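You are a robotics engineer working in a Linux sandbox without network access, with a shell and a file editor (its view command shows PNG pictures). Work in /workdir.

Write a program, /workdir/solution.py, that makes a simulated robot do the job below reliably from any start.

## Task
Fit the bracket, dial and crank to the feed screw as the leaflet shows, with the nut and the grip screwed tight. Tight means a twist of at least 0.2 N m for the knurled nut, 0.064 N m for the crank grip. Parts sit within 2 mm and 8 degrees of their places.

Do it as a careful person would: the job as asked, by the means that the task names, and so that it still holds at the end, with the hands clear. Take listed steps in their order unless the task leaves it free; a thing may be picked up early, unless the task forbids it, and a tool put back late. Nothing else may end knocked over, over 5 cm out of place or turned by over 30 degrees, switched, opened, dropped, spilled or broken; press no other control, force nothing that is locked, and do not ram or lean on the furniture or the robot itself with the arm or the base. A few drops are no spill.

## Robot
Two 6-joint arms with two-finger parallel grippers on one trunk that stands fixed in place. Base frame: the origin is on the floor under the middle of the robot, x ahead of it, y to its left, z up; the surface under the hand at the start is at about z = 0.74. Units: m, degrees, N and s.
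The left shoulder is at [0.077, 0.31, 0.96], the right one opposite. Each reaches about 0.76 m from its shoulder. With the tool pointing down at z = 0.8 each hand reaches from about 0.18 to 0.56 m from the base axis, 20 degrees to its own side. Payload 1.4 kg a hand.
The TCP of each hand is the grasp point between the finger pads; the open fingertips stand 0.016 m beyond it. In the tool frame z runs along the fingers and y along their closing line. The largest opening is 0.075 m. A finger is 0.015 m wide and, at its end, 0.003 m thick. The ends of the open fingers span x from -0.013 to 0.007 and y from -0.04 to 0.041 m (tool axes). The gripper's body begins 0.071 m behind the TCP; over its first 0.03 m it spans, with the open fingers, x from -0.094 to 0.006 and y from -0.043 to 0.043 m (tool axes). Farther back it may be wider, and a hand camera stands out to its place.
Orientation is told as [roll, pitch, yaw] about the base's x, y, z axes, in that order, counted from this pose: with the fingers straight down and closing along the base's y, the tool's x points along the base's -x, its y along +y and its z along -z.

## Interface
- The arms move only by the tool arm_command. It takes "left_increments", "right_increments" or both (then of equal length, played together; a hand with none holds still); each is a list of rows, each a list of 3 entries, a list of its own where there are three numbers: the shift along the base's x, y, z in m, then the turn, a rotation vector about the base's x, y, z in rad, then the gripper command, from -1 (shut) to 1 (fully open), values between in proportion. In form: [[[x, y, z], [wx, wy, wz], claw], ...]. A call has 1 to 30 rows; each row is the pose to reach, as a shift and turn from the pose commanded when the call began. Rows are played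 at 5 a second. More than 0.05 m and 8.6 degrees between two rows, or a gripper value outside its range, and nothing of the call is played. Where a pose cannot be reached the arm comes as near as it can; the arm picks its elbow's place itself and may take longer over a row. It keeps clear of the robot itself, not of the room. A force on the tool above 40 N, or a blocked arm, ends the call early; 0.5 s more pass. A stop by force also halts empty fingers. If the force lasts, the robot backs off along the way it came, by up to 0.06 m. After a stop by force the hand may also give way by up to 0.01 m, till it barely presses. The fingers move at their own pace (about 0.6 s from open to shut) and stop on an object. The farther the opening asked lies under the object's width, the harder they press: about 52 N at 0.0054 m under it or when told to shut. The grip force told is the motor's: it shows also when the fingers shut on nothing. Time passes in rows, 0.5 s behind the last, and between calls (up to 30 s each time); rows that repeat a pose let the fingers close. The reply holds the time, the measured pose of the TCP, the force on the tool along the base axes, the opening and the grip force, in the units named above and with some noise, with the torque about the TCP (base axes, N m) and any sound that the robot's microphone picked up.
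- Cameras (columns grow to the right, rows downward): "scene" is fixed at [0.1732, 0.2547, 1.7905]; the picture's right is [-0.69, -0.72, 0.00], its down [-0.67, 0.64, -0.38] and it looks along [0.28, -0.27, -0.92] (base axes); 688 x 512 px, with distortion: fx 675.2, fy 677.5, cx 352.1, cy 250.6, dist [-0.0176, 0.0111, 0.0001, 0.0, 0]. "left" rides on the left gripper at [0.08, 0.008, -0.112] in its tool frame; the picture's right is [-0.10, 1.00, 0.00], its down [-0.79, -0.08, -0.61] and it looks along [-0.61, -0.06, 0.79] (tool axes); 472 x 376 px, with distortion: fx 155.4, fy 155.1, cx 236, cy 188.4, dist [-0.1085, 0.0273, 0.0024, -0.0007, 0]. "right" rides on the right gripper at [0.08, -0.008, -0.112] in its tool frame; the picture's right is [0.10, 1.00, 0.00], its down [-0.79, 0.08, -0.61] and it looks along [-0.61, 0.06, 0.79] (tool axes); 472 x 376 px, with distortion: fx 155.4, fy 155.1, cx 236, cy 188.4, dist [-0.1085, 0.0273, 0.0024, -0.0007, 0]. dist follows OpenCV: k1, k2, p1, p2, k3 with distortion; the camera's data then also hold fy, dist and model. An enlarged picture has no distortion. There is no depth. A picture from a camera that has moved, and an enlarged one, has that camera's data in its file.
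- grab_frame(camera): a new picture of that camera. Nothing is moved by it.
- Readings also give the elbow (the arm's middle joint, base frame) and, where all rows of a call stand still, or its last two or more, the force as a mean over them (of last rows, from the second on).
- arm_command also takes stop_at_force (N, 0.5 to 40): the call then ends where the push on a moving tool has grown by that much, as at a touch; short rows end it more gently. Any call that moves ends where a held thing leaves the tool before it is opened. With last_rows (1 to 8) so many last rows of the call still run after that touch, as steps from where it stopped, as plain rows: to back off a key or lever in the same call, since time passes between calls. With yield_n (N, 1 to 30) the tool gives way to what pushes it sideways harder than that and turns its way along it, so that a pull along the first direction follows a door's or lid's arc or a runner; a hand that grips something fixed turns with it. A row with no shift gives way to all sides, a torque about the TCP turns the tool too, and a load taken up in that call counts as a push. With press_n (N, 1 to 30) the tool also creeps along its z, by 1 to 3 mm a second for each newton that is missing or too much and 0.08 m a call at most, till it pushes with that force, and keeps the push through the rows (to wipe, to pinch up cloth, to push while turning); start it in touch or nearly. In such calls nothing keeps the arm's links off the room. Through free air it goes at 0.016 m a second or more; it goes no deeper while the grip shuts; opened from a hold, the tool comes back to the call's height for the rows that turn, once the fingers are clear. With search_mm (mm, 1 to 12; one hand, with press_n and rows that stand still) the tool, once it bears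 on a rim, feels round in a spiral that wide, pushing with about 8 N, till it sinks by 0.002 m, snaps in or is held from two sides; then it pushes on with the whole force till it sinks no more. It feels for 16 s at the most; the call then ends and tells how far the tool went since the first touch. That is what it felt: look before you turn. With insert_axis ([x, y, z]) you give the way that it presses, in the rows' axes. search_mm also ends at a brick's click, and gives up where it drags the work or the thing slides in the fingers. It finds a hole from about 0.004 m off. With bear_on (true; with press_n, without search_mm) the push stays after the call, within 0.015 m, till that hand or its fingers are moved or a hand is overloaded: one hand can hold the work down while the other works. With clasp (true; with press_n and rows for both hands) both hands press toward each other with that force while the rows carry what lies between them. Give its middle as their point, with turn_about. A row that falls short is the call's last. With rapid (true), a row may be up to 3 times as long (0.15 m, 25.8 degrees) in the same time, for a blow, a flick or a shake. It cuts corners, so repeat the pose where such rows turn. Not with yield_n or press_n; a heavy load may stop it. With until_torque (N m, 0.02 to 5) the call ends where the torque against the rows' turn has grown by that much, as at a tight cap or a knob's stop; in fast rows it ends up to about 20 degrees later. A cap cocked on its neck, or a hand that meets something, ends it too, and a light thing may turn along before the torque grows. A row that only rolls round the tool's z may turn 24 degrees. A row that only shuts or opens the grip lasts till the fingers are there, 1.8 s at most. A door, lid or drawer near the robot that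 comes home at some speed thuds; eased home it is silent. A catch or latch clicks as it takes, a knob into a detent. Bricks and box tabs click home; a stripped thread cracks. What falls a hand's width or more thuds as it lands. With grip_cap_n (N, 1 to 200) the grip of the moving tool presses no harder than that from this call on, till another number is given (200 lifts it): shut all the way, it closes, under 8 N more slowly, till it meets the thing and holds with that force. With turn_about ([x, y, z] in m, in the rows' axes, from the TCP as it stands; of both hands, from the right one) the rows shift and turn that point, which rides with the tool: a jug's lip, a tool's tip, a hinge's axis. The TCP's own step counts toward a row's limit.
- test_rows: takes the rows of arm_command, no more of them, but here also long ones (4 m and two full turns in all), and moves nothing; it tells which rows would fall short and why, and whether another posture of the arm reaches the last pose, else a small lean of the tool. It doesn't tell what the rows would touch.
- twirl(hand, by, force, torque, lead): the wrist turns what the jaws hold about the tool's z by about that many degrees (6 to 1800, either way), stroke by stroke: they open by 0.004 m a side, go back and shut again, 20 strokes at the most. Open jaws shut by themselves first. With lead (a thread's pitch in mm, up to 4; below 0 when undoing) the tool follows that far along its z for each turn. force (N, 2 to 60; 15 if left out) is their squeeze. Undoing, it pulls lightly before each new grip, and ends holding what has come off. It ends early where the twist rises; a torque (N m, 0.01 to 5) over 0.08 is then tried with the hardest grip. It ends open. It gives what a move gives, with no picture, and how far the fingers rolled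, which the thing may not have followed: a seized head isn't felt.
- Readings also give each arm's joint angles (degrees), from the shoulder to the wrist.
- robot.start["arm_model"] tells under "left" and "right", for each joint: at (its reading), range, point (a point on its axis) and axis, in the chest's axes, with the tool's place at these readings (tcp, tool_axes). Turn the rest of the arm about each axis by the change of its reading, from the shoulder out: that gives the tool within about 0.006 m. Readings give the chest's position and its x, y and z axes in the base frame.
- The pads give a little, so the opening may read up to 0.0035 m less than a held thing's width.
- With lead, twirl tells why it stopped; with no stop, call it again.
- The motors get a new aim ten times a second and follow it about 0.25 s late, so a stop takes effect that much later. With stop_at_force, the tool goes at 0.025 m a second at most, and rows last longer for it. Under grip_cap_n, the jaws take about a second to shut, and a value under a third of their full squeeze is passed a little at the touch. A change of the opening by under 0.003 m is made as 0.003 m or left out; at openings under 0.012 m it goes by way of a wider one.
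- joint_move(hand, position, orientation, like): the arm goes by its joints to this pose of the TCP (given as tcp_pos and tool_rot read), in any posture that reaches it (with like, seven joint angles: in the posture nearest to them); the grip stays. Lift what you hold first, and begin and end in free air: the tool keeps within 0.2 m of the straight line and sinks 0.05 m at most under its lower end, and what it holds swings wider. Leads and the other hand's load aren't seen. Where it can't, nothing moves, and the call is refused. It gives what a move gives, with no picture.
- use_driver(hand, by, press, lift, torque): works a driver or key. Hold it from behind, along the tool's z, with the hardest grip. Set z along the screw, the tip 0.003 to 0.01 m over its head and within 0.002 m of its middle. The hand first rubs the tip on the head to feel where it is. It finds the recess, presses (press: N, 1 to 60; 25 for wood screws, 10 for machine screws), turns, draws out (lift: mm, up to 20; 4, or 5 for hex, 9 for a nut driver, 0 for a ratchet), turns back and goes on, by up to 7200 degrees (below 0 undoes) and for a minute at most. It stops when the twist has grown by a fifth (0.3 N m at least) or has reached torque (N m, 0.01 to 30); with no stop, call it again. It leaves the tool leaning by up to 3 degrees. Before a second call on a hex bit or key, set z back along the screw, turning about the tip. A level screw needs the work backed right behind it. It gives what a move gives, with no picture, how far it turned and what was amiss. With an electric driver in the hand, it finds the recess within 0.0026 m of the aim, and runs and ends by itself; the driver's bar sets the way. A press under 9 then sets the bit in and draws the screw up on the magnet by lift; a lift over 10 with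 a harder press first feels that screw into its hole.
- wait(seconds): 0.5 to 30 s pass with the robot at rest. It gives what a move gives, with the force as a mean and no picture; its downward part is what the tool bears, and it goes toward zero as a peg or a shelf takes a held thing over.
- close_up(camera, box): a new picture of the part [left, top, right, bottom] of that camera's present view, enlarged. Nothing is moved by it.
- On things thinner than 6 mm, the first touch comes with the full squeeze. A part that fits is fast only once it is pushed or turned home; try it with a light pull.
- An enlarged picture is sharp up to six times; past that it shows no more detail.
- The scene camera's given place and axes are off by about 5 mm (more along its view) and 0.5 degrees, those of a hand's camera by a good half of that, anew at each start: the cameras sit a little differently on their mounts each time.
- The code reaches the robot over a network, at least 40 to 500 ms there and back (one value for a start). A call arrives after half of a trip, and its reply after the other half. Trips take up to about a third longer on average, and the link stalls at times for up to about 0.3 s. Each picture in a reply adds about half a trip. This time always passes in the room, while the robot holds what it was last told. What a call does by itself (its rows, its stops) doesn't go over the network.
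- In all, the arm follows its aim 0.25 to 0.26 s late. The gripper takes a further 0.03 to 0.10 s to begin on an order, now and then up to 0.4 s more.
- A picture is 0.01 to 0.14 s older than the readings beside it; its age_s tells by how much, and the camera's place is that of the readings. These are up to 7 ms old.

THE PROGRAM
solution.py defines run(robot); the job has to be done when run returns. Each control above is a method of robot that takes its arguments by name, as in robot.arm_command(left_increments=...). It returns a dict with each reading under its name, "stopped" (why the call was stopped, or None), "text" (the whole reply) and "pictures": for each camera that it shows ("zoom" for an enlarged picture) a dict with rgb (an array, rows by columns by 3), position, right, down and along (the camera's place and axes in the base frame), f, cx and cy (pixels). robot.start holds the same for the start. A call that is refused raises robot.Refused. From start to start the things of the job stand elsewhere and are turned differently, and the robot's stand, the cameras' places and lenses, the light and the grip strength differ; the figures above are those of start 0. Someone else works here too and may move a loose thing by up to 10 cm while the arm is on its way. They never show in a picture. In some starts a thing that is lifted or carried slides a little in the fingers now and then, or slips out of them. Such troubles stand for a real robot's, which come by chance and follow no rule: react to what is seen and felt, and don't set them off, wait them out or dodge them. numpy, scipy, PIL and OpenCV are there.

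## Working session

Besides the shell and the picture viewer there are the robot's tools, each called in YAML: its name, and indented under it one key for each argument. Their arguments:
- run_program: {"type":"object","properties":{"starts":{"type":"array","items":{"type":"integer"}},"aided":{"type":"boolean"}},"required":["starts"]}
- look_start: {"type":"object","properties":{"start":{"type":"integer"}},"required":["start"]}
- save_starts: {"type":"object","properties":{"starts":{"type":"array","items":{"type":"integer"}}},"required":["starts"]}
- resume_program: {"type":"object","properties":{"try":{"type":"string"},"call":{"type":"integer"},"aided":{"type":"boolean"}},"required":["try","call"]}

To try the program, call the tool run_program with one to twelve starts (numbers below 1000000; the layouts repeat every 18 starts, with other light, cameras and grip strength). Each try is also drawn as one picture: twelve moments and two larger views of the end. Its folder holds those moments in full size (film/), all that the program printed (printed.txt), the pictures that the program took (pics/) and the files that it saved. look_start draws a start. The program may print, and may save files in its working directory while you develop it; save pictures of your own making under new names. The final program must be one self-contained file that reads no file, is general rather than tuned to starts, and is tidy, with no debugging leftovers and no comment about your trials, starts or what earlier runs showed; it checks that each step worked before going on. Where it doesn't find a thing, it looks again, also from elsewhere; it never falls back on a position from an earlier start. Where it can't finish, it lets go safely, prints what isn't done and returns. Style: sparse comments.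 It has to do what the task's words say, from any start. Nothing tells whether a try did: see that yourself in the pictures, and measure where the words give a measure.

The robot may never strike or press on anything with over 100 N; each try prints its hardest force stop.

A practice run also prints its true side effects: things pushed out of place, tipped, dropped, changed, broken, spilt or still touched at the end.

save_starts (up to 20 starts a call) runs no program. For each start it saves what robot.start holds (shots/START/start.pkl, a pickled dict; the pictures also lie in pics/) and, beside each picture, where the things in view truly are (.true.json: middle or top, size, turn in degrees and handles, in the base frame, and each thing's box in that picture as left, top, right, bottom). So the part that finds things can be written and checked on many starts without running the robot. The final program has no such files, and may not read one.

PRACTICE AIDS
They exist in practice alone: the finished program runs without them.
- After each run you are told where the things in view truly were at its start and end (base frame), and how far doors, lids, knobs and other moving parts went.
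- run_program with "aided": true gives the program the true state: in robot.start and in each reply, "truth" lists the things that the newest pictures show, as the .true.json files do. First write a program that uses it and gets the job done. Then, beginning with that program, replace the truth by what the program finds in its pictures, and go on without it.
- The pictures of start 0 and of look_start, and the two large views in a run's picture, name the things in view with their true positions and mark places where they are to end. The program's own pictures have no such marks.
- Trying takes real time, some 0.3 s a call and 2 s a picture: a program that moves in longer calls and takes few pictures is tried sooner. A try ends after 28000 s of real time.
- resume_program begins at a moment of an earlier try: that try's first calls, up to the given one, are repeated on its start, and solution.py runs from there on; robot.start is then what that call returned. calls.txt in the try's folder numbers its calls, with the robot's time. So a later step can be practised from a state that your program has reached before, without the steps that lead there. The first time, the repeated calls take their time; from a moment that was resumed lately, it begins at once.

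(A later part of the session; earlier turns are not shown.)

```bash
cd /workdir && ls && wc -l src/* devnote.py && cat build.sh && cat src/d_arm.py
```

```text
base.py
build.sh
dev.py
devnote.py
dims.py
e0.py
e1.py
e10.py
e11.py
e12.py
e13.py
e14.py
e15.py
e16.py
e17.py
e18.py
e19.py
e2.py
e20.py
e21.py
e3.py
e4.py
e5.py
e6.py
e7.py
e8.py
e9.py
err.pkl
err1.py
err2.py
fing.py
fing2.py
hand.pkl
kin.py
lib0.py
mont.py
pfit.py
pics
reach.py
runs
shots
show.sh
show_starts.py
solution.py
src
src_v1
start0
survey.pkl
t1.py
t10.py
t11.py
t12.py
t13.py
t14.py
t15.py
t16.py
t17.py
t18.py
t19.py
t2.py
t20.py
t21.py
t22.py
t3.py
t4.py
t5.py
t6.py
t7.py
t8.py
t9.py
  426 src/a_geom.py
   58 src/b_kin.py
  134 src/c_parts.py
  190 src/d_arm.py
   76 src/e_scan.py
  338 src/f_bench.py
  151 src/g_plan.py
  320 src/h_work.py
   88 src/i_job.py
   75 devnote.py
 1856 total
cat src/[a-z]_*.py devnote.py > lib0.py
[ -n "$1" ] && cat lib0.py $1 > solution.py
true


class Trouble(Exception):
    """A step didn't work."""


class Lost(Trouble):
    """A part isn't where it was thought to be."""


class Arm:
    """One arm. Poses are true ones: what the camera shows of the readings' error is learnt and taken out."""

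    # Each joint's greatest lag, and the shares of a new step and of the old lag that go into the next.
    SLACK = np.radians([0.56, 0.5, 1.46, 0.89, 0.67, 0.65])
    TAKE_UP = np.array([0.18, 0.49, 0.18, 0.93, 0.79, 0.91])
    LINGER = np.array([0.74, 0.62, 0.44, 0.87, 0.79, 0.89])

    def __init__(self, robot, side):
        self.robot, self.side = robot, side
        self.sign = 1 if side == "left" else -1
        self.chain = Chain(robot.start, side)
        self.fixes, self.weights = [], None
        self.claw = 1.0
        self.load = self.held = None    # the part between the fingers, and its pose in the tool's frame
        self.take(robot.start)
        self.command = self.read
        self.lens = View(robot.start["pictures"][side])
        self.camera = self.mount = inv(self.read) @ self.lens.read

    def take(self, reply):
        def get(key):
            return reply[f"{self.side}_{key}"]
        self.read = frame(get("tcp_pos"), Rotation.from_euler("xyz", get("tool_rot"), degrees=True).as_matrix() @ TOOL_DOWN)
        self.q = np.radians(get("joint angles"))[Chain.JOINTS]
        self.width = get("grip_width")
        self.force, self.moment = np.array(get("force")), np.array(get("moment"))
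        return reply

    def _causes(self, q):
        """How each source of error (joint zeros, sag, play, mounting) moves the tool, per standard deviation."""
        T, J, _ = self.chain.forward(q)
        R, eye = T[:, :3, :3], np.tile(np.eye(3), (len(q), 1, 1))
        weight = -(J[:, 2] + np.cross(J[:, 3:], (R @ [-0.02, 0, -0.11])[..., None], axis=1)[:, 2])
        lever = np.cross(eye, (T[:, :3, 3] - self.chain.root)[:, None]).transpose(0, 2, 1)
        return np.concatenate([J * np.radians([0.3, 0.3, 0.5, 2.5, 1.5, 2.0]),
                               J * (weight * np.radians([0, 0.5, 1.5, 4, 3, 0]))[:, None],
                               J[..., 4:] * (np.tanh(weight[:, 4:] / 0.01) * np.radians([0.2, 0.8]))[:, None],
                               np.concatenate([eye * 0.008, eye * 0], 1),
                               np.concatenate([R * 0.002, R * 0], 1),
                               np.concatenate([lever, eye], 1) * np.radians(0.5)], 2)

    def _kernel(self, qa, ta, qb, tb):
        K = np.einsum("aik,bjk->aibj", self._causes(qa), self._causes(qb))
        near = np.exp(-0.5 * (((qa[:, None] - qb) / 0.5) ** 2).sum(2))
        recent = np.exp(-np.abs(ta[:, None] - tb) / 3)
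        K += np.einsum("ab,ij->aibj", near * (1 + recent), np.diag([0.6 * MM] * 3 + [0.003] * 3) ** 2)
        return K.reshape(6 * len(qa), 6 * len(qb))

    def learn(self, true, cov):
        self.fixes = [*self.fixes[-45:], (self.q, gap(true, self.read), cov)]
        self._weigh()

    def _weigh(self):
        q, errors, covs = (np.array(a) for a in zip(*self.fixes))
        age = np.arange(len(q))[::-1]
        self.weights = q, age, np.linalg.inv(self._kernel(q, age, q, age) + block_diag(*covs)), errors.ravel()

    def remount(self, mount):
        """Takes on a better place of the camera on the hand, and what follows from it for the earlier fixes."""
        change, self.mount = self.mount @ inv(mount), mount
        tools = self.chain.forward(np.array([f[0] for f in self.fixes]))[0]
        self.fixes = [(q, error + gap(T @ change, T), cov) for (q, error, cov), T in zip(self.fixes, tools)]
        self._weigh()

    def error(self, q):
        if not self.fixes:
            return np.zeros((len(q), 6))
        known, age, inverse, errors = self.weights
        return (self._kernel(q, np.zeros(len(q)), known, age) @ (inverse @ errors)).reshape(-1, 6)

    def doubt(self):
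        """Covariance of the present pose."""
        q, now = self.q[None], np.array([-1])
        cov = self._kernel(q, now, q, now)
        if self.fixes:
            K = self._kernel(q, now, *self.weights[:2])
            cov = cov - K @ self.weights[2] @ K.T
        return cov

    @property
    def pose(self):
        return nudge(self.read, self.error(self.q[None])[0])

    def readings(self, poses):
        """What the arm has to read to be truly at these poses."""
        reads = poses
        for _ in range(2):
            reads = [nudge(T, -d) for T, d in zip(poses, self.error(self.chain.solve(reads)[0]))]
        return reads

    def room(self, poses):
        """Degrees to spare in the joints at these poses; below 0 where they are out of reach."""
        q, room = self.chain.solve(poses)
        near = np.flatnonzero(room > -30)
        if len(near):
            room[near] = self.chain.solve([nudge(poses[i], -d) for i, d in zip(near, self.error(q[near]))])[1]
        return room

    @property
    def opening(self):
        return round(self.width / MM)

    def balls(self, poses=None):
        q = self.q[None] if poses is None else self.chain.solve(poses)[0]
        return self.chain.balls(q, self.opening)

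    def play(self, reads, hold=0, first=None, **options):
        """Commands these readings in turn. first: an opening that the fingers take before the hand moves."""
        reads = [*reads, *reads[-1:] * hold]
        if first is not None:
            self.claw = float(np.clip(2 * first / 0.075 - 1, -1, 1))
            reads.insert(0, self.command)
        for i in range(0, len(reads), 30):
            steps = [gap(T, self.command) for T in reads[i:i + 30]]
            rows = [[d[:3].tolist(), d[3:].tolist(), self.claw] for d in steps]
            reply = self.take(self.robot.arm_command(**{self.side + "_increments": rows}, **options))
            stopped = reply["stopped"] or next((str(v) for k, v in reply.items() if "out of reach" in k), None)
            self.command = self.read if stopped else reads[i:i + 30][-1]
            self.check_load()
            if stopped:
                return stopped
        return None

    def steer(self, want):
        """One short move to a reading. The big joints make up for the lag that friction will leave in all."""
        sent, now, ideal = self.chain.solve([self.command, self.read, want])[0]
        J = self.chain.forward(now[None])[1][0]
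        J = J[:3] + np.cross(J[3:].T, self.read[:3, :3] @ (self.held[:3, 3] if self.load else np.zeros(3))).T

        def lag(q):
            return self.SLACK * np.tanh((self.TAKE_UP * (q - sent) + self.LINGER * (sent - now)) / self.SLACK)

        q = ideal.copy()
        for _ in range(5):
            q[:3] += np.linalg.solve(J[:, :3].T @ J[:, :3] + 1e-5 * np.eye(3), J[:, :3].T @ J @ (ideal - q + lag(q)))
        return self.play(list(self.chain.forward(q[None])[0]), hold=1)

    def check_load(self):
        part = self.load
        if part:
            part.pose = self.pose @ self.held
            if not -5 < self.width / MM - part.kind.width < 3:
                self.load = None
                raise Lost(f"the {part.kind.name} isn't between the fingers")

    def follow(self, poses, speed=0.03, turn=0.11, **options):
        """Goes through the poses, easing in and out."""
        path = [self.command, *self.readings(poses)]
        steps = [gap(b, a) for a, b in zip(path, path[1:])]
        ends = np.cumsum([max(norm(d[:3]) / speed, norm(d[3:]) / turn, 1e-6) for d in steps])
        n = int(np.ceil(ends[-1])) + (3 if ends[-1] > 1.5 else 0)
        pace = np.minimum(np.minimum(np.arange(n) + 1, n - np.arange(n)), 3)
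        reads = []
        for s in np.cumsum(pace) / pace.sum() * ends[-1]:
            i = min(np.searchsorted(ends, s), len(steps) - 1)
            begin = ends[i - 1] if i else 0
            reads.append(nudge(path[i], steps[i] * (s - begin) / (ends[i] - begin)))
        return self.play(reads, **options)

    def jaws(self, opening, **options):
        return self.play([self.command], first=opening, **options)

    def picture(self, box=None):
        if box is None:
            view = View(self.robot.grab_frame(camera=self.side)["pictures"][self.side])
        else:
            view = View(self.robot.close_up(camera=self.side, box=[int(b) for b in box])["pictures"]["zoom"])
        self.read = view.read @ inv(self.camera)
        view.T = self.pose @ self.mount
        return view

    def zoom(self, points):
        """An enlarged picture that takes in the points."""
        self.lens.T = self.pose @ self.mount
        uv = self.lens.project(points)
        size = self.lens.size
        half = size * np.clip((np.ptp(uv, axis=0) / size).max(), 1 / 6, 0.9) / 2
        mid = np.clip((uv.min(0) + uv.max(0)) / 2, half, size - half)
        return self.picture(np.r_[mid - half, mid + half].round())
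```

```bash
cd /workdir && cat src/h_work.py
```

```text
class Handler(Planner):
    """Picks parts up, measures them in the hand and sets them down."""

    def glide(self, arm, goal, step=0.006, within=0.9 * MM, give=0.005):
        """Goes to a pose nearly above or below, trimming the lag on the way. False if it is held up."""
        level = raised(goal, max(0, arm.pose[2, 3] - goal[2, 3]))
        off = gap(level, arm.pose)
        if norm(off[:2]) > 0.008 or norm(off[3:]) > 0.07:
            arm.follow([level], 0.01, 0.05)
        aim = arm.readings([goal])[0]
        drop = aim[2, 3] - arm.read[2, 3]
        count = int(abs(drop) / step) + 1
        for k in range(1, count + 4):
            want = raised(aim, -drop * max(1 - k / count, 0))
            move = gap(want, arm.read)
            if k > count and norm(move[:3]) < within:
                break
            if norm(move[:3]) > 0.04 or norm(move[3:]) > 0.15:
                return False
            move *= 0.6 if k > 1 or norm(move[:2]) < 2 * MM else 0.85
            if k <= count:
                move[2] = drop / count
            stopped = arm.play([nudge(arm.goal, move)], hold=1)
            note("  glide", arm.pose[2, 3] - BOARD_TOP, gap(want, arm.read), arm.force / 1e3)
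            if stopped or arm.read[2, 3] - want[2, 3] > give:
                return False
        return arm.read[2, 3] - aim[2, 3] < give / 2

    def find_held(self, arm, part, views, loose, pivots, others=()):
        """Updates how a part sits between the fingers; it may have slid or pivoted there."""
        pose, axis = arm.pose @ arm.held, arm.pose[:3, 1]
        T, support = locate(views, part.kind.shape, [pose], 0.006, spread(loose, loose, 0.2, 0.2), others, axis * pivots)
        if support < 0.6:
            guesses = [nudge(pose, np.r_[0, 0, 0, axis * a], apply(arm.pose, PAD)) for a in np.arange(-0.6, 0.7, 0.15)]
            wide = locate(views, part.kind.shape, guesses, 0.012, spread(4, 4, 0.5, 0.5), others, axis * 0.1)
            if wide[1] > support + 0.08:
                T, support = wide
        note("held", support, gap(T, pose), "at", apply(inv(self.base), T[:3, 3]), tilt_of(T), views=views, bodies=[(part.kind.shape, T), *others])
        if support > 0.48:
            part.pose, arm.held = T, inv(arm.pose) @ T
        return support > 0.48

    def in_hand(self, arm, part):
        part.pose = arm.pose @ arm.held
        return self.find_held(arm, part, [self.dress(arm.zoom(part.corners(0.008)), arm)], 2, 0.05)

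    def approach(self, arm, part, G):
        """Brings the open fingers round a part."""
        kind = part.kind
        arm.jaws(gape(kind) * MM)
        self.travel(arm, raised(part.pose @ G, 0.035))
        self.look(arm)
        if not self.threaded(part):
            tilt = min((0, *RESTS.get(kind, ())), key=lambda t: abs(t - tilt_of(part.pose)))
            pose, support = self.measure(self.dress(arm.zoom(part.corners(0.015)), arm), part, 0.012, tilt=tilt)
            if support < 0.55:
                raise Lost(f"the {kind.name} isn't where it was")
            if not kind.period:
                pose = pose @ frame(R=rot_z(yaw_of(inv(pose) @ part.pose)))
            moved, part.pose = gap(pose, part.pose), pose
            note("moved", moved)
            if norm(moved[:3]) > 0.015 or norm(moved[3:]) > 0.25:
                raise Trouble(f"the {kind.name} lies otherwise than it seemed")
        for _ in range(2):
            free = self.glide(arm, part.pose @ G, 0.01)
            arm.held = inv(arm.pose) @ part.pose
            if not self.in_hand(arm, part) or not free and gap(arm.pose, part.pose @ G)[2] > 0.004:
                raise Lost(f"the fingers didn't get round the {kind.name}")
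            if norm(gap(part.pose @ G, arm.pose)[:3] * [1, 1, 2]) < 2.5 * MM:
                break

    def take(self, arm, part, G):
        self.approach(arm, part, G)
        threaded = self.threaded(part)
        arm.jaws(0, grip_cap_n=25)
        arm.load, arm.held = part, inv(arm.pose) @ part.pose
        note("width", arm.width * 1e3, self.robot.last[arm.side + "_grasp_force"])
        arm.check_load()
        if not threaded:
            arm.follow([raised(arm.pose, 0.03)], 0.01)
            if not self.in_hand(arm, part):
                raise Trouble(f"the {part.kind.name} sits oddly in the fingers")
        note("grasp miss", gap(arm.held, inv(G)))

    def release(self, arm, rise):
        """Opens the fingers and takes them up and away, backward too where the arm can't go straight up."""
        kind, arm.load = arm.load.kind if arm.load else None, None
        arm.jaws(max(gape(kind) * MM if kind else 0, min(arm.width + 0.014 * (arm.claw < -0.9), 0.075)))
        back = unit(arm.chain.root - arm.pose[:3, 3]) * [1, 1, 0]
        poses = [nudge(arm.pose, np.r_[UP * rise + back * b, 0, 0, 0]) for b in (0, 0.004, 0.008)]
        arm.follow([poses[np.argmax(arm.room(poses) > 0)]], 0.02)

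    def set_down(self, arm, target):
        part = arm.load
        self.travel(arm, raised(target, 0.02) @ inv(arm.held))
        self.look(arm)
        self.in_hand(arm, part)
        self.glide(arm, raised(target, 0.5 * MM) @ inv(arm.held), within=1.5 * MM)
        self.release(arm, 0.04)
        tilt = min((0, *RESTS.get(part.kind, ())), key=lambda t: abs(t - tilt_of(target)))
        part.pose, support = self.measure(self.dress(arm.zoom(part.corners(0.02)), arm), part, 0.012, tilt=tilt)
        truth(self, TRUE[part.kind])
        if support < 0.55:
            raise Lost(f"the {part.kind.name} didn't stay where it was set down")

    def put_aside(self, arm):
        """Frees a hand that holds a part, on the screw or on the board."""
        part = arm.load
        if self.threaded(part):
            return self.release(arm, 0.2 - part.seat)
        for spot in self.free_spots(part)[:40]:
            for _, target in self.puts(arm, part, inv(arm.held), spot):
                return self.set_down(arm, target)
        self.set_down(arm, part.home)


class Fitter(Handler):
    """Sets parts on the screw, with the free hand's camera watching from the side."""

    def watch(self, arm, tools, point):
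        """Brings the free hand's camera to where it sees the point across the working hand's line of sight."""
        helper, ahead = self.other(arm), heading_of(tools[0])
        poses = [helper.pose]
        for heading, far, high, pitch, squint in product(range(-110, 111, 20), (0.22, 0.27, 0.33), (0.03, 0.09),
                                                         (30, 50), (-35, 0, 35)):
            if heading * helper.sign < 35 and abs(wrap(heading - ahead, 180)) > 35:
                R = hand_axes(heading + squint, pitch)
                poses.append(frame(point + rot_z(heading) @ [-far, 0, high] - R @ helper.mount[:3, 3], R))
        rays = point - (poses @ helper.mount)[:, :3, 3]
        across = np.abs(np.cross(unit(rays), rot_z(ahead)[:, 0])[:, 2])
        merit = (across - 1.5 * np.linalg.norm(rays, axis=1) + 0.1 * np.minimum(helper.room(poses) - 5, 0)
                 + 20 * np.minimum(self.clearance(poses, hand_balls(75), np.r_[self.obstacles(), self.SPINDLE]) - 0.04, 0)
                 + 20 * np.minimum(self.apart(helper.balls(poses), arm.balls(tools)) - 0.065, 0))
        merit[0] += 0.15
        points = point + np.array(list(product((-1, 0, 1), (-1, 0, 1), (-2, -1, 0, 1)))) * 0.022
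        best = -np.inf, None
        for i in np.argsort(-merit)[:40]:
            helper.lens.T = poses[i] @ helper.mount
            best = max(best, (merit[i] + helper.lens.clear(points, [(hand(75), poses[i])]).mean(), i))
        note("watch", best[1], best[0], across[best[1]], norm(rays[best[1]]))
        if helper.opening < 70:
            helper.jaws(0.075)
        if best[1]:
            self.travel(helper, poses[best[1]], polite=True)
            self.look(helper)

    def sights(self, arms, part, points):
        """Enlarged pictures, each with its camera's place set right by what the part goes on."""
        shape, pose = SCREW, self.base
        if part.kind is GRIP:
            shape, pose = self.crank.body
        elif part.kind is NUT and self.threaded(part):
            shape, pose = next(p.body for p in self.parts if p.kind is DIAL)
            points = np.r_[points, apply(pose, shape.edges[::9, 0])]
        views = [self.dress(a.zoom(points), a) for a in arms]
        for v in views:
            others = [b for b in self.landmarks() + self.bodies() if b[0] is not shape]
            T, support = locate([v], shape, [pose], 0.004, spread(1.5, 1.5, 0.01, 0.01), others, least=0.03)
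            note("  sight", support, gap(T, pose)[:3])
            if support > 0.35:
                v.T = pose @ inv(T) @ v.T
        return views

    def gauge(self, arm, pivots):
        """Measures the held part against what it goes on, from both hands. Returns by how much it was off."""
        part = arm.load
        before = part.pose = arm.pose @ arm.held
        foot = np.r_[self.seat(part)[:2, 3], min(before[2, 3], BOARD_TOP + entry(part))]
        points = np.r_[part.corners(0.006), [foot - UP * 0.025, [*foot[:2], BOARD_TOP + entry(part)]]]
        views = self.sights([arm, self.other(arm)], part, points)
        stack = [(SCREW, self.base), *(p.body for p in self.parts if p.fitted)]
        seen = self.find_held(arm, part, views, 3, pivots, stack)
        truth(self, TRUE[part.kind])
        if not seen and not self.threaded(part):
            raise Trouble(f"the {part.kind.name} can't be made out over its place")
        return norm(gap(part.pose, before)[:3])

    def inspect(self, part, arms, fall=0.0):
        """Measures a part that stands on the screw and may have fallen by up to `fall`. False if it isn't seen."""
        views = self.sights(arms, part, np.r_[part.corners(0.008), part.corners(0.008) - UP * fall])
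        guesses = [raised(part.pose, -d) for d in np.linspace(0, fall, int(fall / 0.004) + 1)]
        pose, support = locate(views, part.kind.shape, guesses, 0.004, spread(0.7, 3, 2, 4 if part.kind.period else 0),
                               self.landmarks() + self.bodies(part))
        note("inspect", part.kind.name, support, gap(pose, self.seat(part)), views=views, bodies=[(part.kind.shape, pose)])
        truth(self, TRUE[part.kind])
        if support > 0.45:
            part.pose = pose
        return support > 0.45

    def release_height(self, arm, yaw):
        """How low the held part's foot can go before it or the fingertips meet something."""
        part = arm.load
        if part.kind in LEADS:
            return entry(part) - 5.5 * MM
        if part.kind is CRANK and abs(wrap(yaw + 90)) > 10:
            return 0.1645
        under = [p.seat + top * MM for p in self.parts if p.fitted for _, r, top in p.kind.bulk if r > part.kind.width / 2]
        return max(part.seat, max(under, default=0) - apply(inv(arm.held), FINGER_CORNER)[2]) + MM

    def lower(self, arm, yaw):
        """Takes the held part down to where it can be let go, backing off and measuring anew where it catches."""
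        part, top = arm.load, entry(arm.load) + 0.006

        def go(height, shift=(0, 0), **options):
            pose = nudge(self.seat(part, yaw), np.r_[shift, height - part.seat, 0, 0, 0])
            return self.glide(arm, pose @ inv(arm.held), **options)

        for shift in np.array([(0, 0), (0, 0), (0.8, 0), (-0.8, 0), (0, 0.8), (0, -0.8)]) * MM:
            start = min(top, part.pose[2, 3] - BOARD_TOP + 0.004)
            for _ in range(3):
                go(start, shift)
                if self.gauge(arm, 0.05 if start > entry(part) else 0.02) < 1.5 * MM:
                    break
            low = self.release_height(arm, yaw)
            for height in [h for h in (0.168,) if low + 0.01 < h < start - 0.004] + [low]:
                free = go(height, shift, within=1.5 * MM)
                self.gauge(arm, 0)
                if part.pose[2, 3] - BOARD_TOP > height + (0.0025 if free else 0.0015):
                    note("BLOCKED", free, height)
                    break
            else:
                return
        raise Trouble(f"the {part.kind.name} won't go down")

    def slide_on(self, arm, target):
        part, yaw = arm.load, yaw_of(inv(self.base) @ target)
        threaded = self.threaded(part)
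        height = part.pose[2, 3] - BOARD_TOP + MM if threaded else entry(part) + 0.02

        def tool(z, turn=yaw):
            return raised(self.seat(part, turn), z - part.seat) @ inv(arm.held)

        if threaded:
            now = yaw_of(inv(self.base) @ part.pose)
            yaw = now + wrap(yaw - now) if part.kind.period else now
            path = [tool(height, turn) for turn in np.linspace(now, yaw, 8)]
        else:
            self.travel(arm, tool(height))
            self.look(arm)
            path = [tool(height)]
        self.watch(arm, [*path[::-1], tool((height + part.seat) / 2, yaw), tool(part.seat, yaw)],
                   raised(self.seat(part), entry(part) - part.seat)[:3, 3])
        if threaded:
            arm.follow(path, 0.01, 0.06)
        if part.kind is GRIP and not self.inspect(self.crank, self.arms):
            raise Trouble("the crank can't be made out")
        self.gauge(arm, 0.05)
        self.lower(arm, yaw)
        if part.kind in LEADS:
            self.start_thread(arm, yaw)
        self.release(arm, 0.2 - (part.pose[2, 3] - BOARD_TOP) if part.kind is not GRIP else 0.035)
        self.check_seat(part, [arm] if part.kind in LEADS else self.arms)

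    def check_seat(self, part, arms):
        seat = self.seat(part, yaw_of(inv(self.base) @ part.pose))
        part.pose = raised(seat, part.pose[2, 3] - seat[2, 3])
        if not self.inspect(part, arms, 0 if part.kind in LEADS else max(0, part.pose[2, 3] - seat[2, 3])):
            raise Lost(f"the {part.kind.name} isn't seen on the screw")
        yaw = yaw_of(inv(self.base) @ part.pose)
        askew = part.kind.period and abs(wrap(yaw + 90, part.kind.period)) > 8
        if part.kind not in LEADS and abs(part.pose[2, 3] - seat[2, 3]) < 0.002 and not askew:
            part.pose, part.fitted = self.seat(part, yaw), True

    def start_thread(self, arm, yaw):
        """Gives the held part its first turn, so that it stands when let go."""
        part, G = arm.load, inv(arm.held)
        self.park(self.other(arm))
        yaws = self.sweep(arm, part, G)
        turn = float(np.clip(wrap(yaw - yaws[-1] - 90) + 90, 0, 140)) if len(yaws) else 0
        height = part.pose[2, 3] - BOARD_TOP - part.seat
        note("start thread", turn)
        arm.play(arm.readings([raised(self.seat(part, yaw - t), height - LEADS[part.kind] * t / 180) @ G
                               for t in np.linspace(0, turn, int(turn / 6) + 2)]), arm.read)
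        note("M", arm.moment)
        truth(self, TRUE[part.kind])

    def screw_down(self, part):
        """Turns a part home stroke by stroke, till the pads slip on it."""
        kind = part.kind
        arm, G, yaws = self.plan_strokes(part)
        note("strokes", arm.side, tilt_of(G @ frame(R=TOOL_DOWN)), yaws[0], yaws[-1])
        self.park(self.other(arm))
        yaws = np.linspace(yaws[0], yaws[-1], int((yaws[0] - yaws[-1]) / 7.4) + 2)
        lead = LEADS[kind] * (yaws[0] - yaws[-1] - 5) / 360
        left = part.pose[2, 3] - BOARD_TOP - part.seat
        part.pose = raised(self.seat(part, yaws[0]), left)
        self.approach(arm, part, G)
        trims, twists, home = np.zeros((2, 6)), [], 0
        for count in range(int(0.02 / lead)):
            hard = kind is NUT and left < MM
            heights = np.maximum(np.linspace(left, left - lead, len(yaws)), 0)
            for back in (0, 1):
                reads = arm.readings([raised(self.seat(part, yaw), z) @ G for yaw, z in zip(yaws, heights)])[::1 - 2 * back]
                stopped = arm.play([nudge(T, trims[back]) for T in reads], arm.read if count == back == 0 else None,
                                   first=gape(kind) * MM * back, grip_cap_n=200 if hard else 25)
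                if stopped or not back and abs(arm.width / MM - kind.width) > 4:
                    raise Trouble(f"a stroke on the {kind.name} went amiss: {stopped or 'the fingers missed it'}")
                miss = gap(reads[-1], arm.read)
                trims[back] += 0.6 * miss * [1, 1, 1, 0.5, 0.5, 0]
                if not back:
                    twists.append(arm.moment[2])
                    note(" stroke", count, left * 1e3, "M", arm.moment[2], arm.width * 1e3, miss)
                if count == 0:
                    self.look(arm)
            home += left < 0
            left -= lead
            part.pose = raised(self.seat(part), max(left, 0))
            rise = min(twists[-2:]) - np.median(twists[:6])
            done = home * lead > 0.8 * LEADS[kind] and (rise > 0.08 or home * lead > 2.5 * LEADS[kind])
            if done or count % 4 == 3 and left > 0:
                if not self.inspect(part, [arm]):
                    raise Trouble(f"the {kind.name} can't be made out")
                seen = part.pose[2, 3] - BOARD_TOP - part.seat
                if done and seen < 0.0018:
                    part.pose, part.fitted = self.seat(part), True
                    return self.release(arm, 0.035)
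                left, home = seen if done else (left + seen) / 2, 0
        raise Trouble(f"the {kind.name} doesn't come tight")
```

```bash
cd /workdir && cat src/i_job.py && cat devnote.py
```

```text
class Job(Fitter):
    def prepare(self):
        self.find_board()
        for arm in self.arms:
            self.calibrate(arm)
        self.survey(self.parts)

    def advance(self, part):
        """One step with a part: onto the screw, down its thread, or to a handier place."""
        if part.kind in LEADS and self.threaded(part):
            return self.screw_down(part)
        plan = self.plan(part, part.pose)
        ferry = None if self.threaded(part) or plan and plan.merit >= 1 else self.plan_ferry(part)
        if ferry and (not plan or ferry.merit > plan.merit + 1):
            plan = ferry
        if not plan:
            raise Trouble(f"no hand can take the {part.kind.name} where it lies")
        note("PLAN", part.kind.name, "ferry" if plan is ferry else "", plan.arm.side, plan.merit, "pitch", tilt_of(plan.grasp @ frame(R=TOOL_DOWN)), heading_of(part.pose @ plan.grasp), heading_of(plan.target @ plan.grasp))
        part.home = part.pose
        self.take(plan.arm, part, plan.grasp)
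        if plan is ferry:
            self.set_down(plan.arm, plan.target)
        else:
            self.slide_on(plan.arm, plan.target)

    def free_hands(self):
        for arm in self.arms:
            if arm.load:
                self.put_aside(arm)
            elif arm.claw < -0.9 or self.clearance([arm.pose], hand_balls(arm.opening), np.r_[self.obstacles(), self.SPINDLE])[0] < 0.015:
                self.release(arm, 0.04)

    def search(self, part):
        """Finds a part anew: on the screw if it was last near there, else round where it was."""
        near, seat = self.base[:3, 3] if part.pose is None else part.pose[:3, 3], self.seat(part)
        if part.pose is not None and norm((near - seat[:3, 3])[:2]) < 0.02 and near[2] > seat[2, 3] - 0.01:
            part.pose = raised(self.seat(part, yaw_of(part.pose)), min(near[2] - BOARD_TOP, entry(part) - 0.005) - part.seat)
            try:
                return self.check_seat(part, self.arms)
            except Lost:
                pass
        part.pose = None
        self.survey([part], near)

    def fit(self, part):
        trouble, lost = None, part.pose is None
        for _ in range(12):
            try:
                checkpoint(self, f"p{self.parts.index(part)}_{_}")
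                if trouble:
                    self.free_hands()
                if lost:
                    self.search(part)
                trouble, lost = None, False
                if part.pose is None:
                    raise Lost(f"the {part.kind.name} wasn't found")
                if not part.fitted:
                    self.advance(part)
                if part.fitted:
                    return
            except (Trouble, self.robot.Refused) as e:
                if isinstance(e, Lost) and part.pose is None:
                    raise
                trouble, lost = e, lost or isinstance(e, Lost)
                note("TROUBLE", type(e).__name__, e)
                truth(self, TRUE[part.kind])
                raise_in_dev(self)
        raise trouble or Trouble(f"the {part.kind.name} doesn't sit in its place")


def run(robot):
    job = Job(Counted(robot))
    try:
        job.prepare()
        for part in job.parts:
            job.fit(part)
    except (Trouble, robot.Refused) as trouble:
        print(f"Stopped: {trouble}. Not done:", ", ".join(p.kind.name for p in job.parts if not p.fitted))
        note("GAVE UP", trouble)
    try:
        job.free_hands()
        if job.base is not None:
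            for arm in job.arms:
                job.park(arm)
    except (Trouble, robot.Refused) as trouble:
        print(f"The hands aren't quite clear: {trouble}")


import pickle, os, time
_count = [0]
def _fmt(a):
    if isinstance(a, (float, np.floating)): return f"{a:.3f}" if abs(a) < 10 else f"{a:.1f}"
    if isinstance(a, np.ndarray) and a.shape == (6,): return "[" + " ".join(f"{x:.1f}" for x in np.r_[a[:3] * 1e3, np.degrees(a[3:])]) + "]"
    if isinstance(a, np.ndarray) and a.ndim == 1: return "[" + " ".join(f"{x * 1e3:.1f}" for x in a) + "]"
    if isinstance(a, (list, tuple)): return "(" + " ".join(map(_fmt, a)) + ")"
    return str(a)
_log = open("notes.txt", "w") if "runs" in os.getcwd() else None
def note(*args, view=None, bodies=(), views=None):
    tags = []
    for v in (views or ([view] if view is not None else [])):
        _count[0] += 1
        im = cv2.resize(v.rgb, None, fx=1.5, fy=1.5, interpolation=cv2.INTER_CUBIC)
        for s, T in bodies:
            for x, y in v.project(v.contour(s, T, bodies)[0]) * 1.5 - .5:
                cv2.circle(im, (int(round(x * 16)), int(round(y * 16))), 11, (0, 255, 0), -1, cv2.LINE_AA, 4)
        if _log:
            os.makedirs("dbg", exist_ok=True)
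            cv2.imwrite(f"dbg/{_count[0]:03d}.jpg", im[::-1, ::-1, ::-1])
        tags.append(f"#{_count[0]}")
    print(f"{time.process_time():.0f}s", *map(_fmt, args), *tags, file=_log, flush=True)


class Counted:
    def __init__(self, robot, n=0):
        self._r, self.n, self.start, self.Refused, self.truth, self.t = robot, n, robot.start, robot.Refused, {}, 0
    def __getattr__(self, name):
        f = getattr(self._r, name)
        def call(**kw):
            self.n += 1
            r = f(**kw)
            self.last = r
            self.t = r.get("time", self.t)
            if r.get("truth"):
                self.truth = r["truth"]
            if r.get("stopped"): note("STOPPED", self.n, r["stopped"])
            for k, v in r.items():
                if "out of reach" in k: note("SHORT", self.n, k[:5], v)
            for line in r.get("text", "").splitlines():
                if not (line.startswith(("left_", "right_", "time", "chest", "truth", "picture")) or "joints allow" in line or "out of reach" in line or line.startswith(("stopped", "taken")) or "of its own" in line): note("TEXT", self.n, line[:200])
            return r
        return call
def _names():
    return {id(v): k for k, v in globals().items() if isinstance(v, (type, Kind, Shape)) and not k.startswith("_") and getattr(v, "__module__", __name__) == __name__}
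def checkpoint(job, name):
    names = _names()
    class P(pickle.Pickler):
        def persistent_id(self, o):
            return "robot" if o is job.robot else names.get(id(o))
    with open(f"state_{name}.pkl", "wb") as f:
        pickle.dump(job.robot.n, f); P(f).dump(job)
    note("CHECKPOINT", name, "call", job.robot.n, "t", job.robot.t)
def restore(robot, path):
    class U(pickle.Unpickler):
        def persistent_load(self, k):
            return rb if k == "robot" else globals()[k]
    with open(path, "rb") as f:
        n = pickle.load(f); rb = Counted(robot, n) if robot else None
        return U(f).load()
def truth(job, word):
    th = job.robot.truth
    th = th.get("things", []) if isinstance(th, dict) else th
    scr = [t for t in th if t["name"] == "feed screw board"]
    o = np.array([scr[0]["centre"][0] + .035, scr[0]["centre"][1], .755]) if scr else np.zeros(3)
    for t in th:
        if word in t["name"] and "board" not in t["name"] and not (word == "race" and abs(t["centre"][0] - o[0] + .115) < .001 and t["centre"][2] < .767):
            note("   TRUE", t["name"], np.array(t["centre"]) - o, "foot/top", np.array(t["foot_top_z"]) - .755, "tilt", t["tilt"], "yaw", t["yaw"])
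TRUE = {RACE: "race", BRACKET: "bracket", HUB: "hub", DIAL: "graduated", FIBRE: "fibre", CRANK: "crank arm", WASHER: "black", NUT: "nut", GRIP: "grip"}
_troubles = [0]
def raise_in_dev(job):
    _troubles[0] += 1
    if _troubles[0] > 5: raise SystemExit("too many troubles")
```

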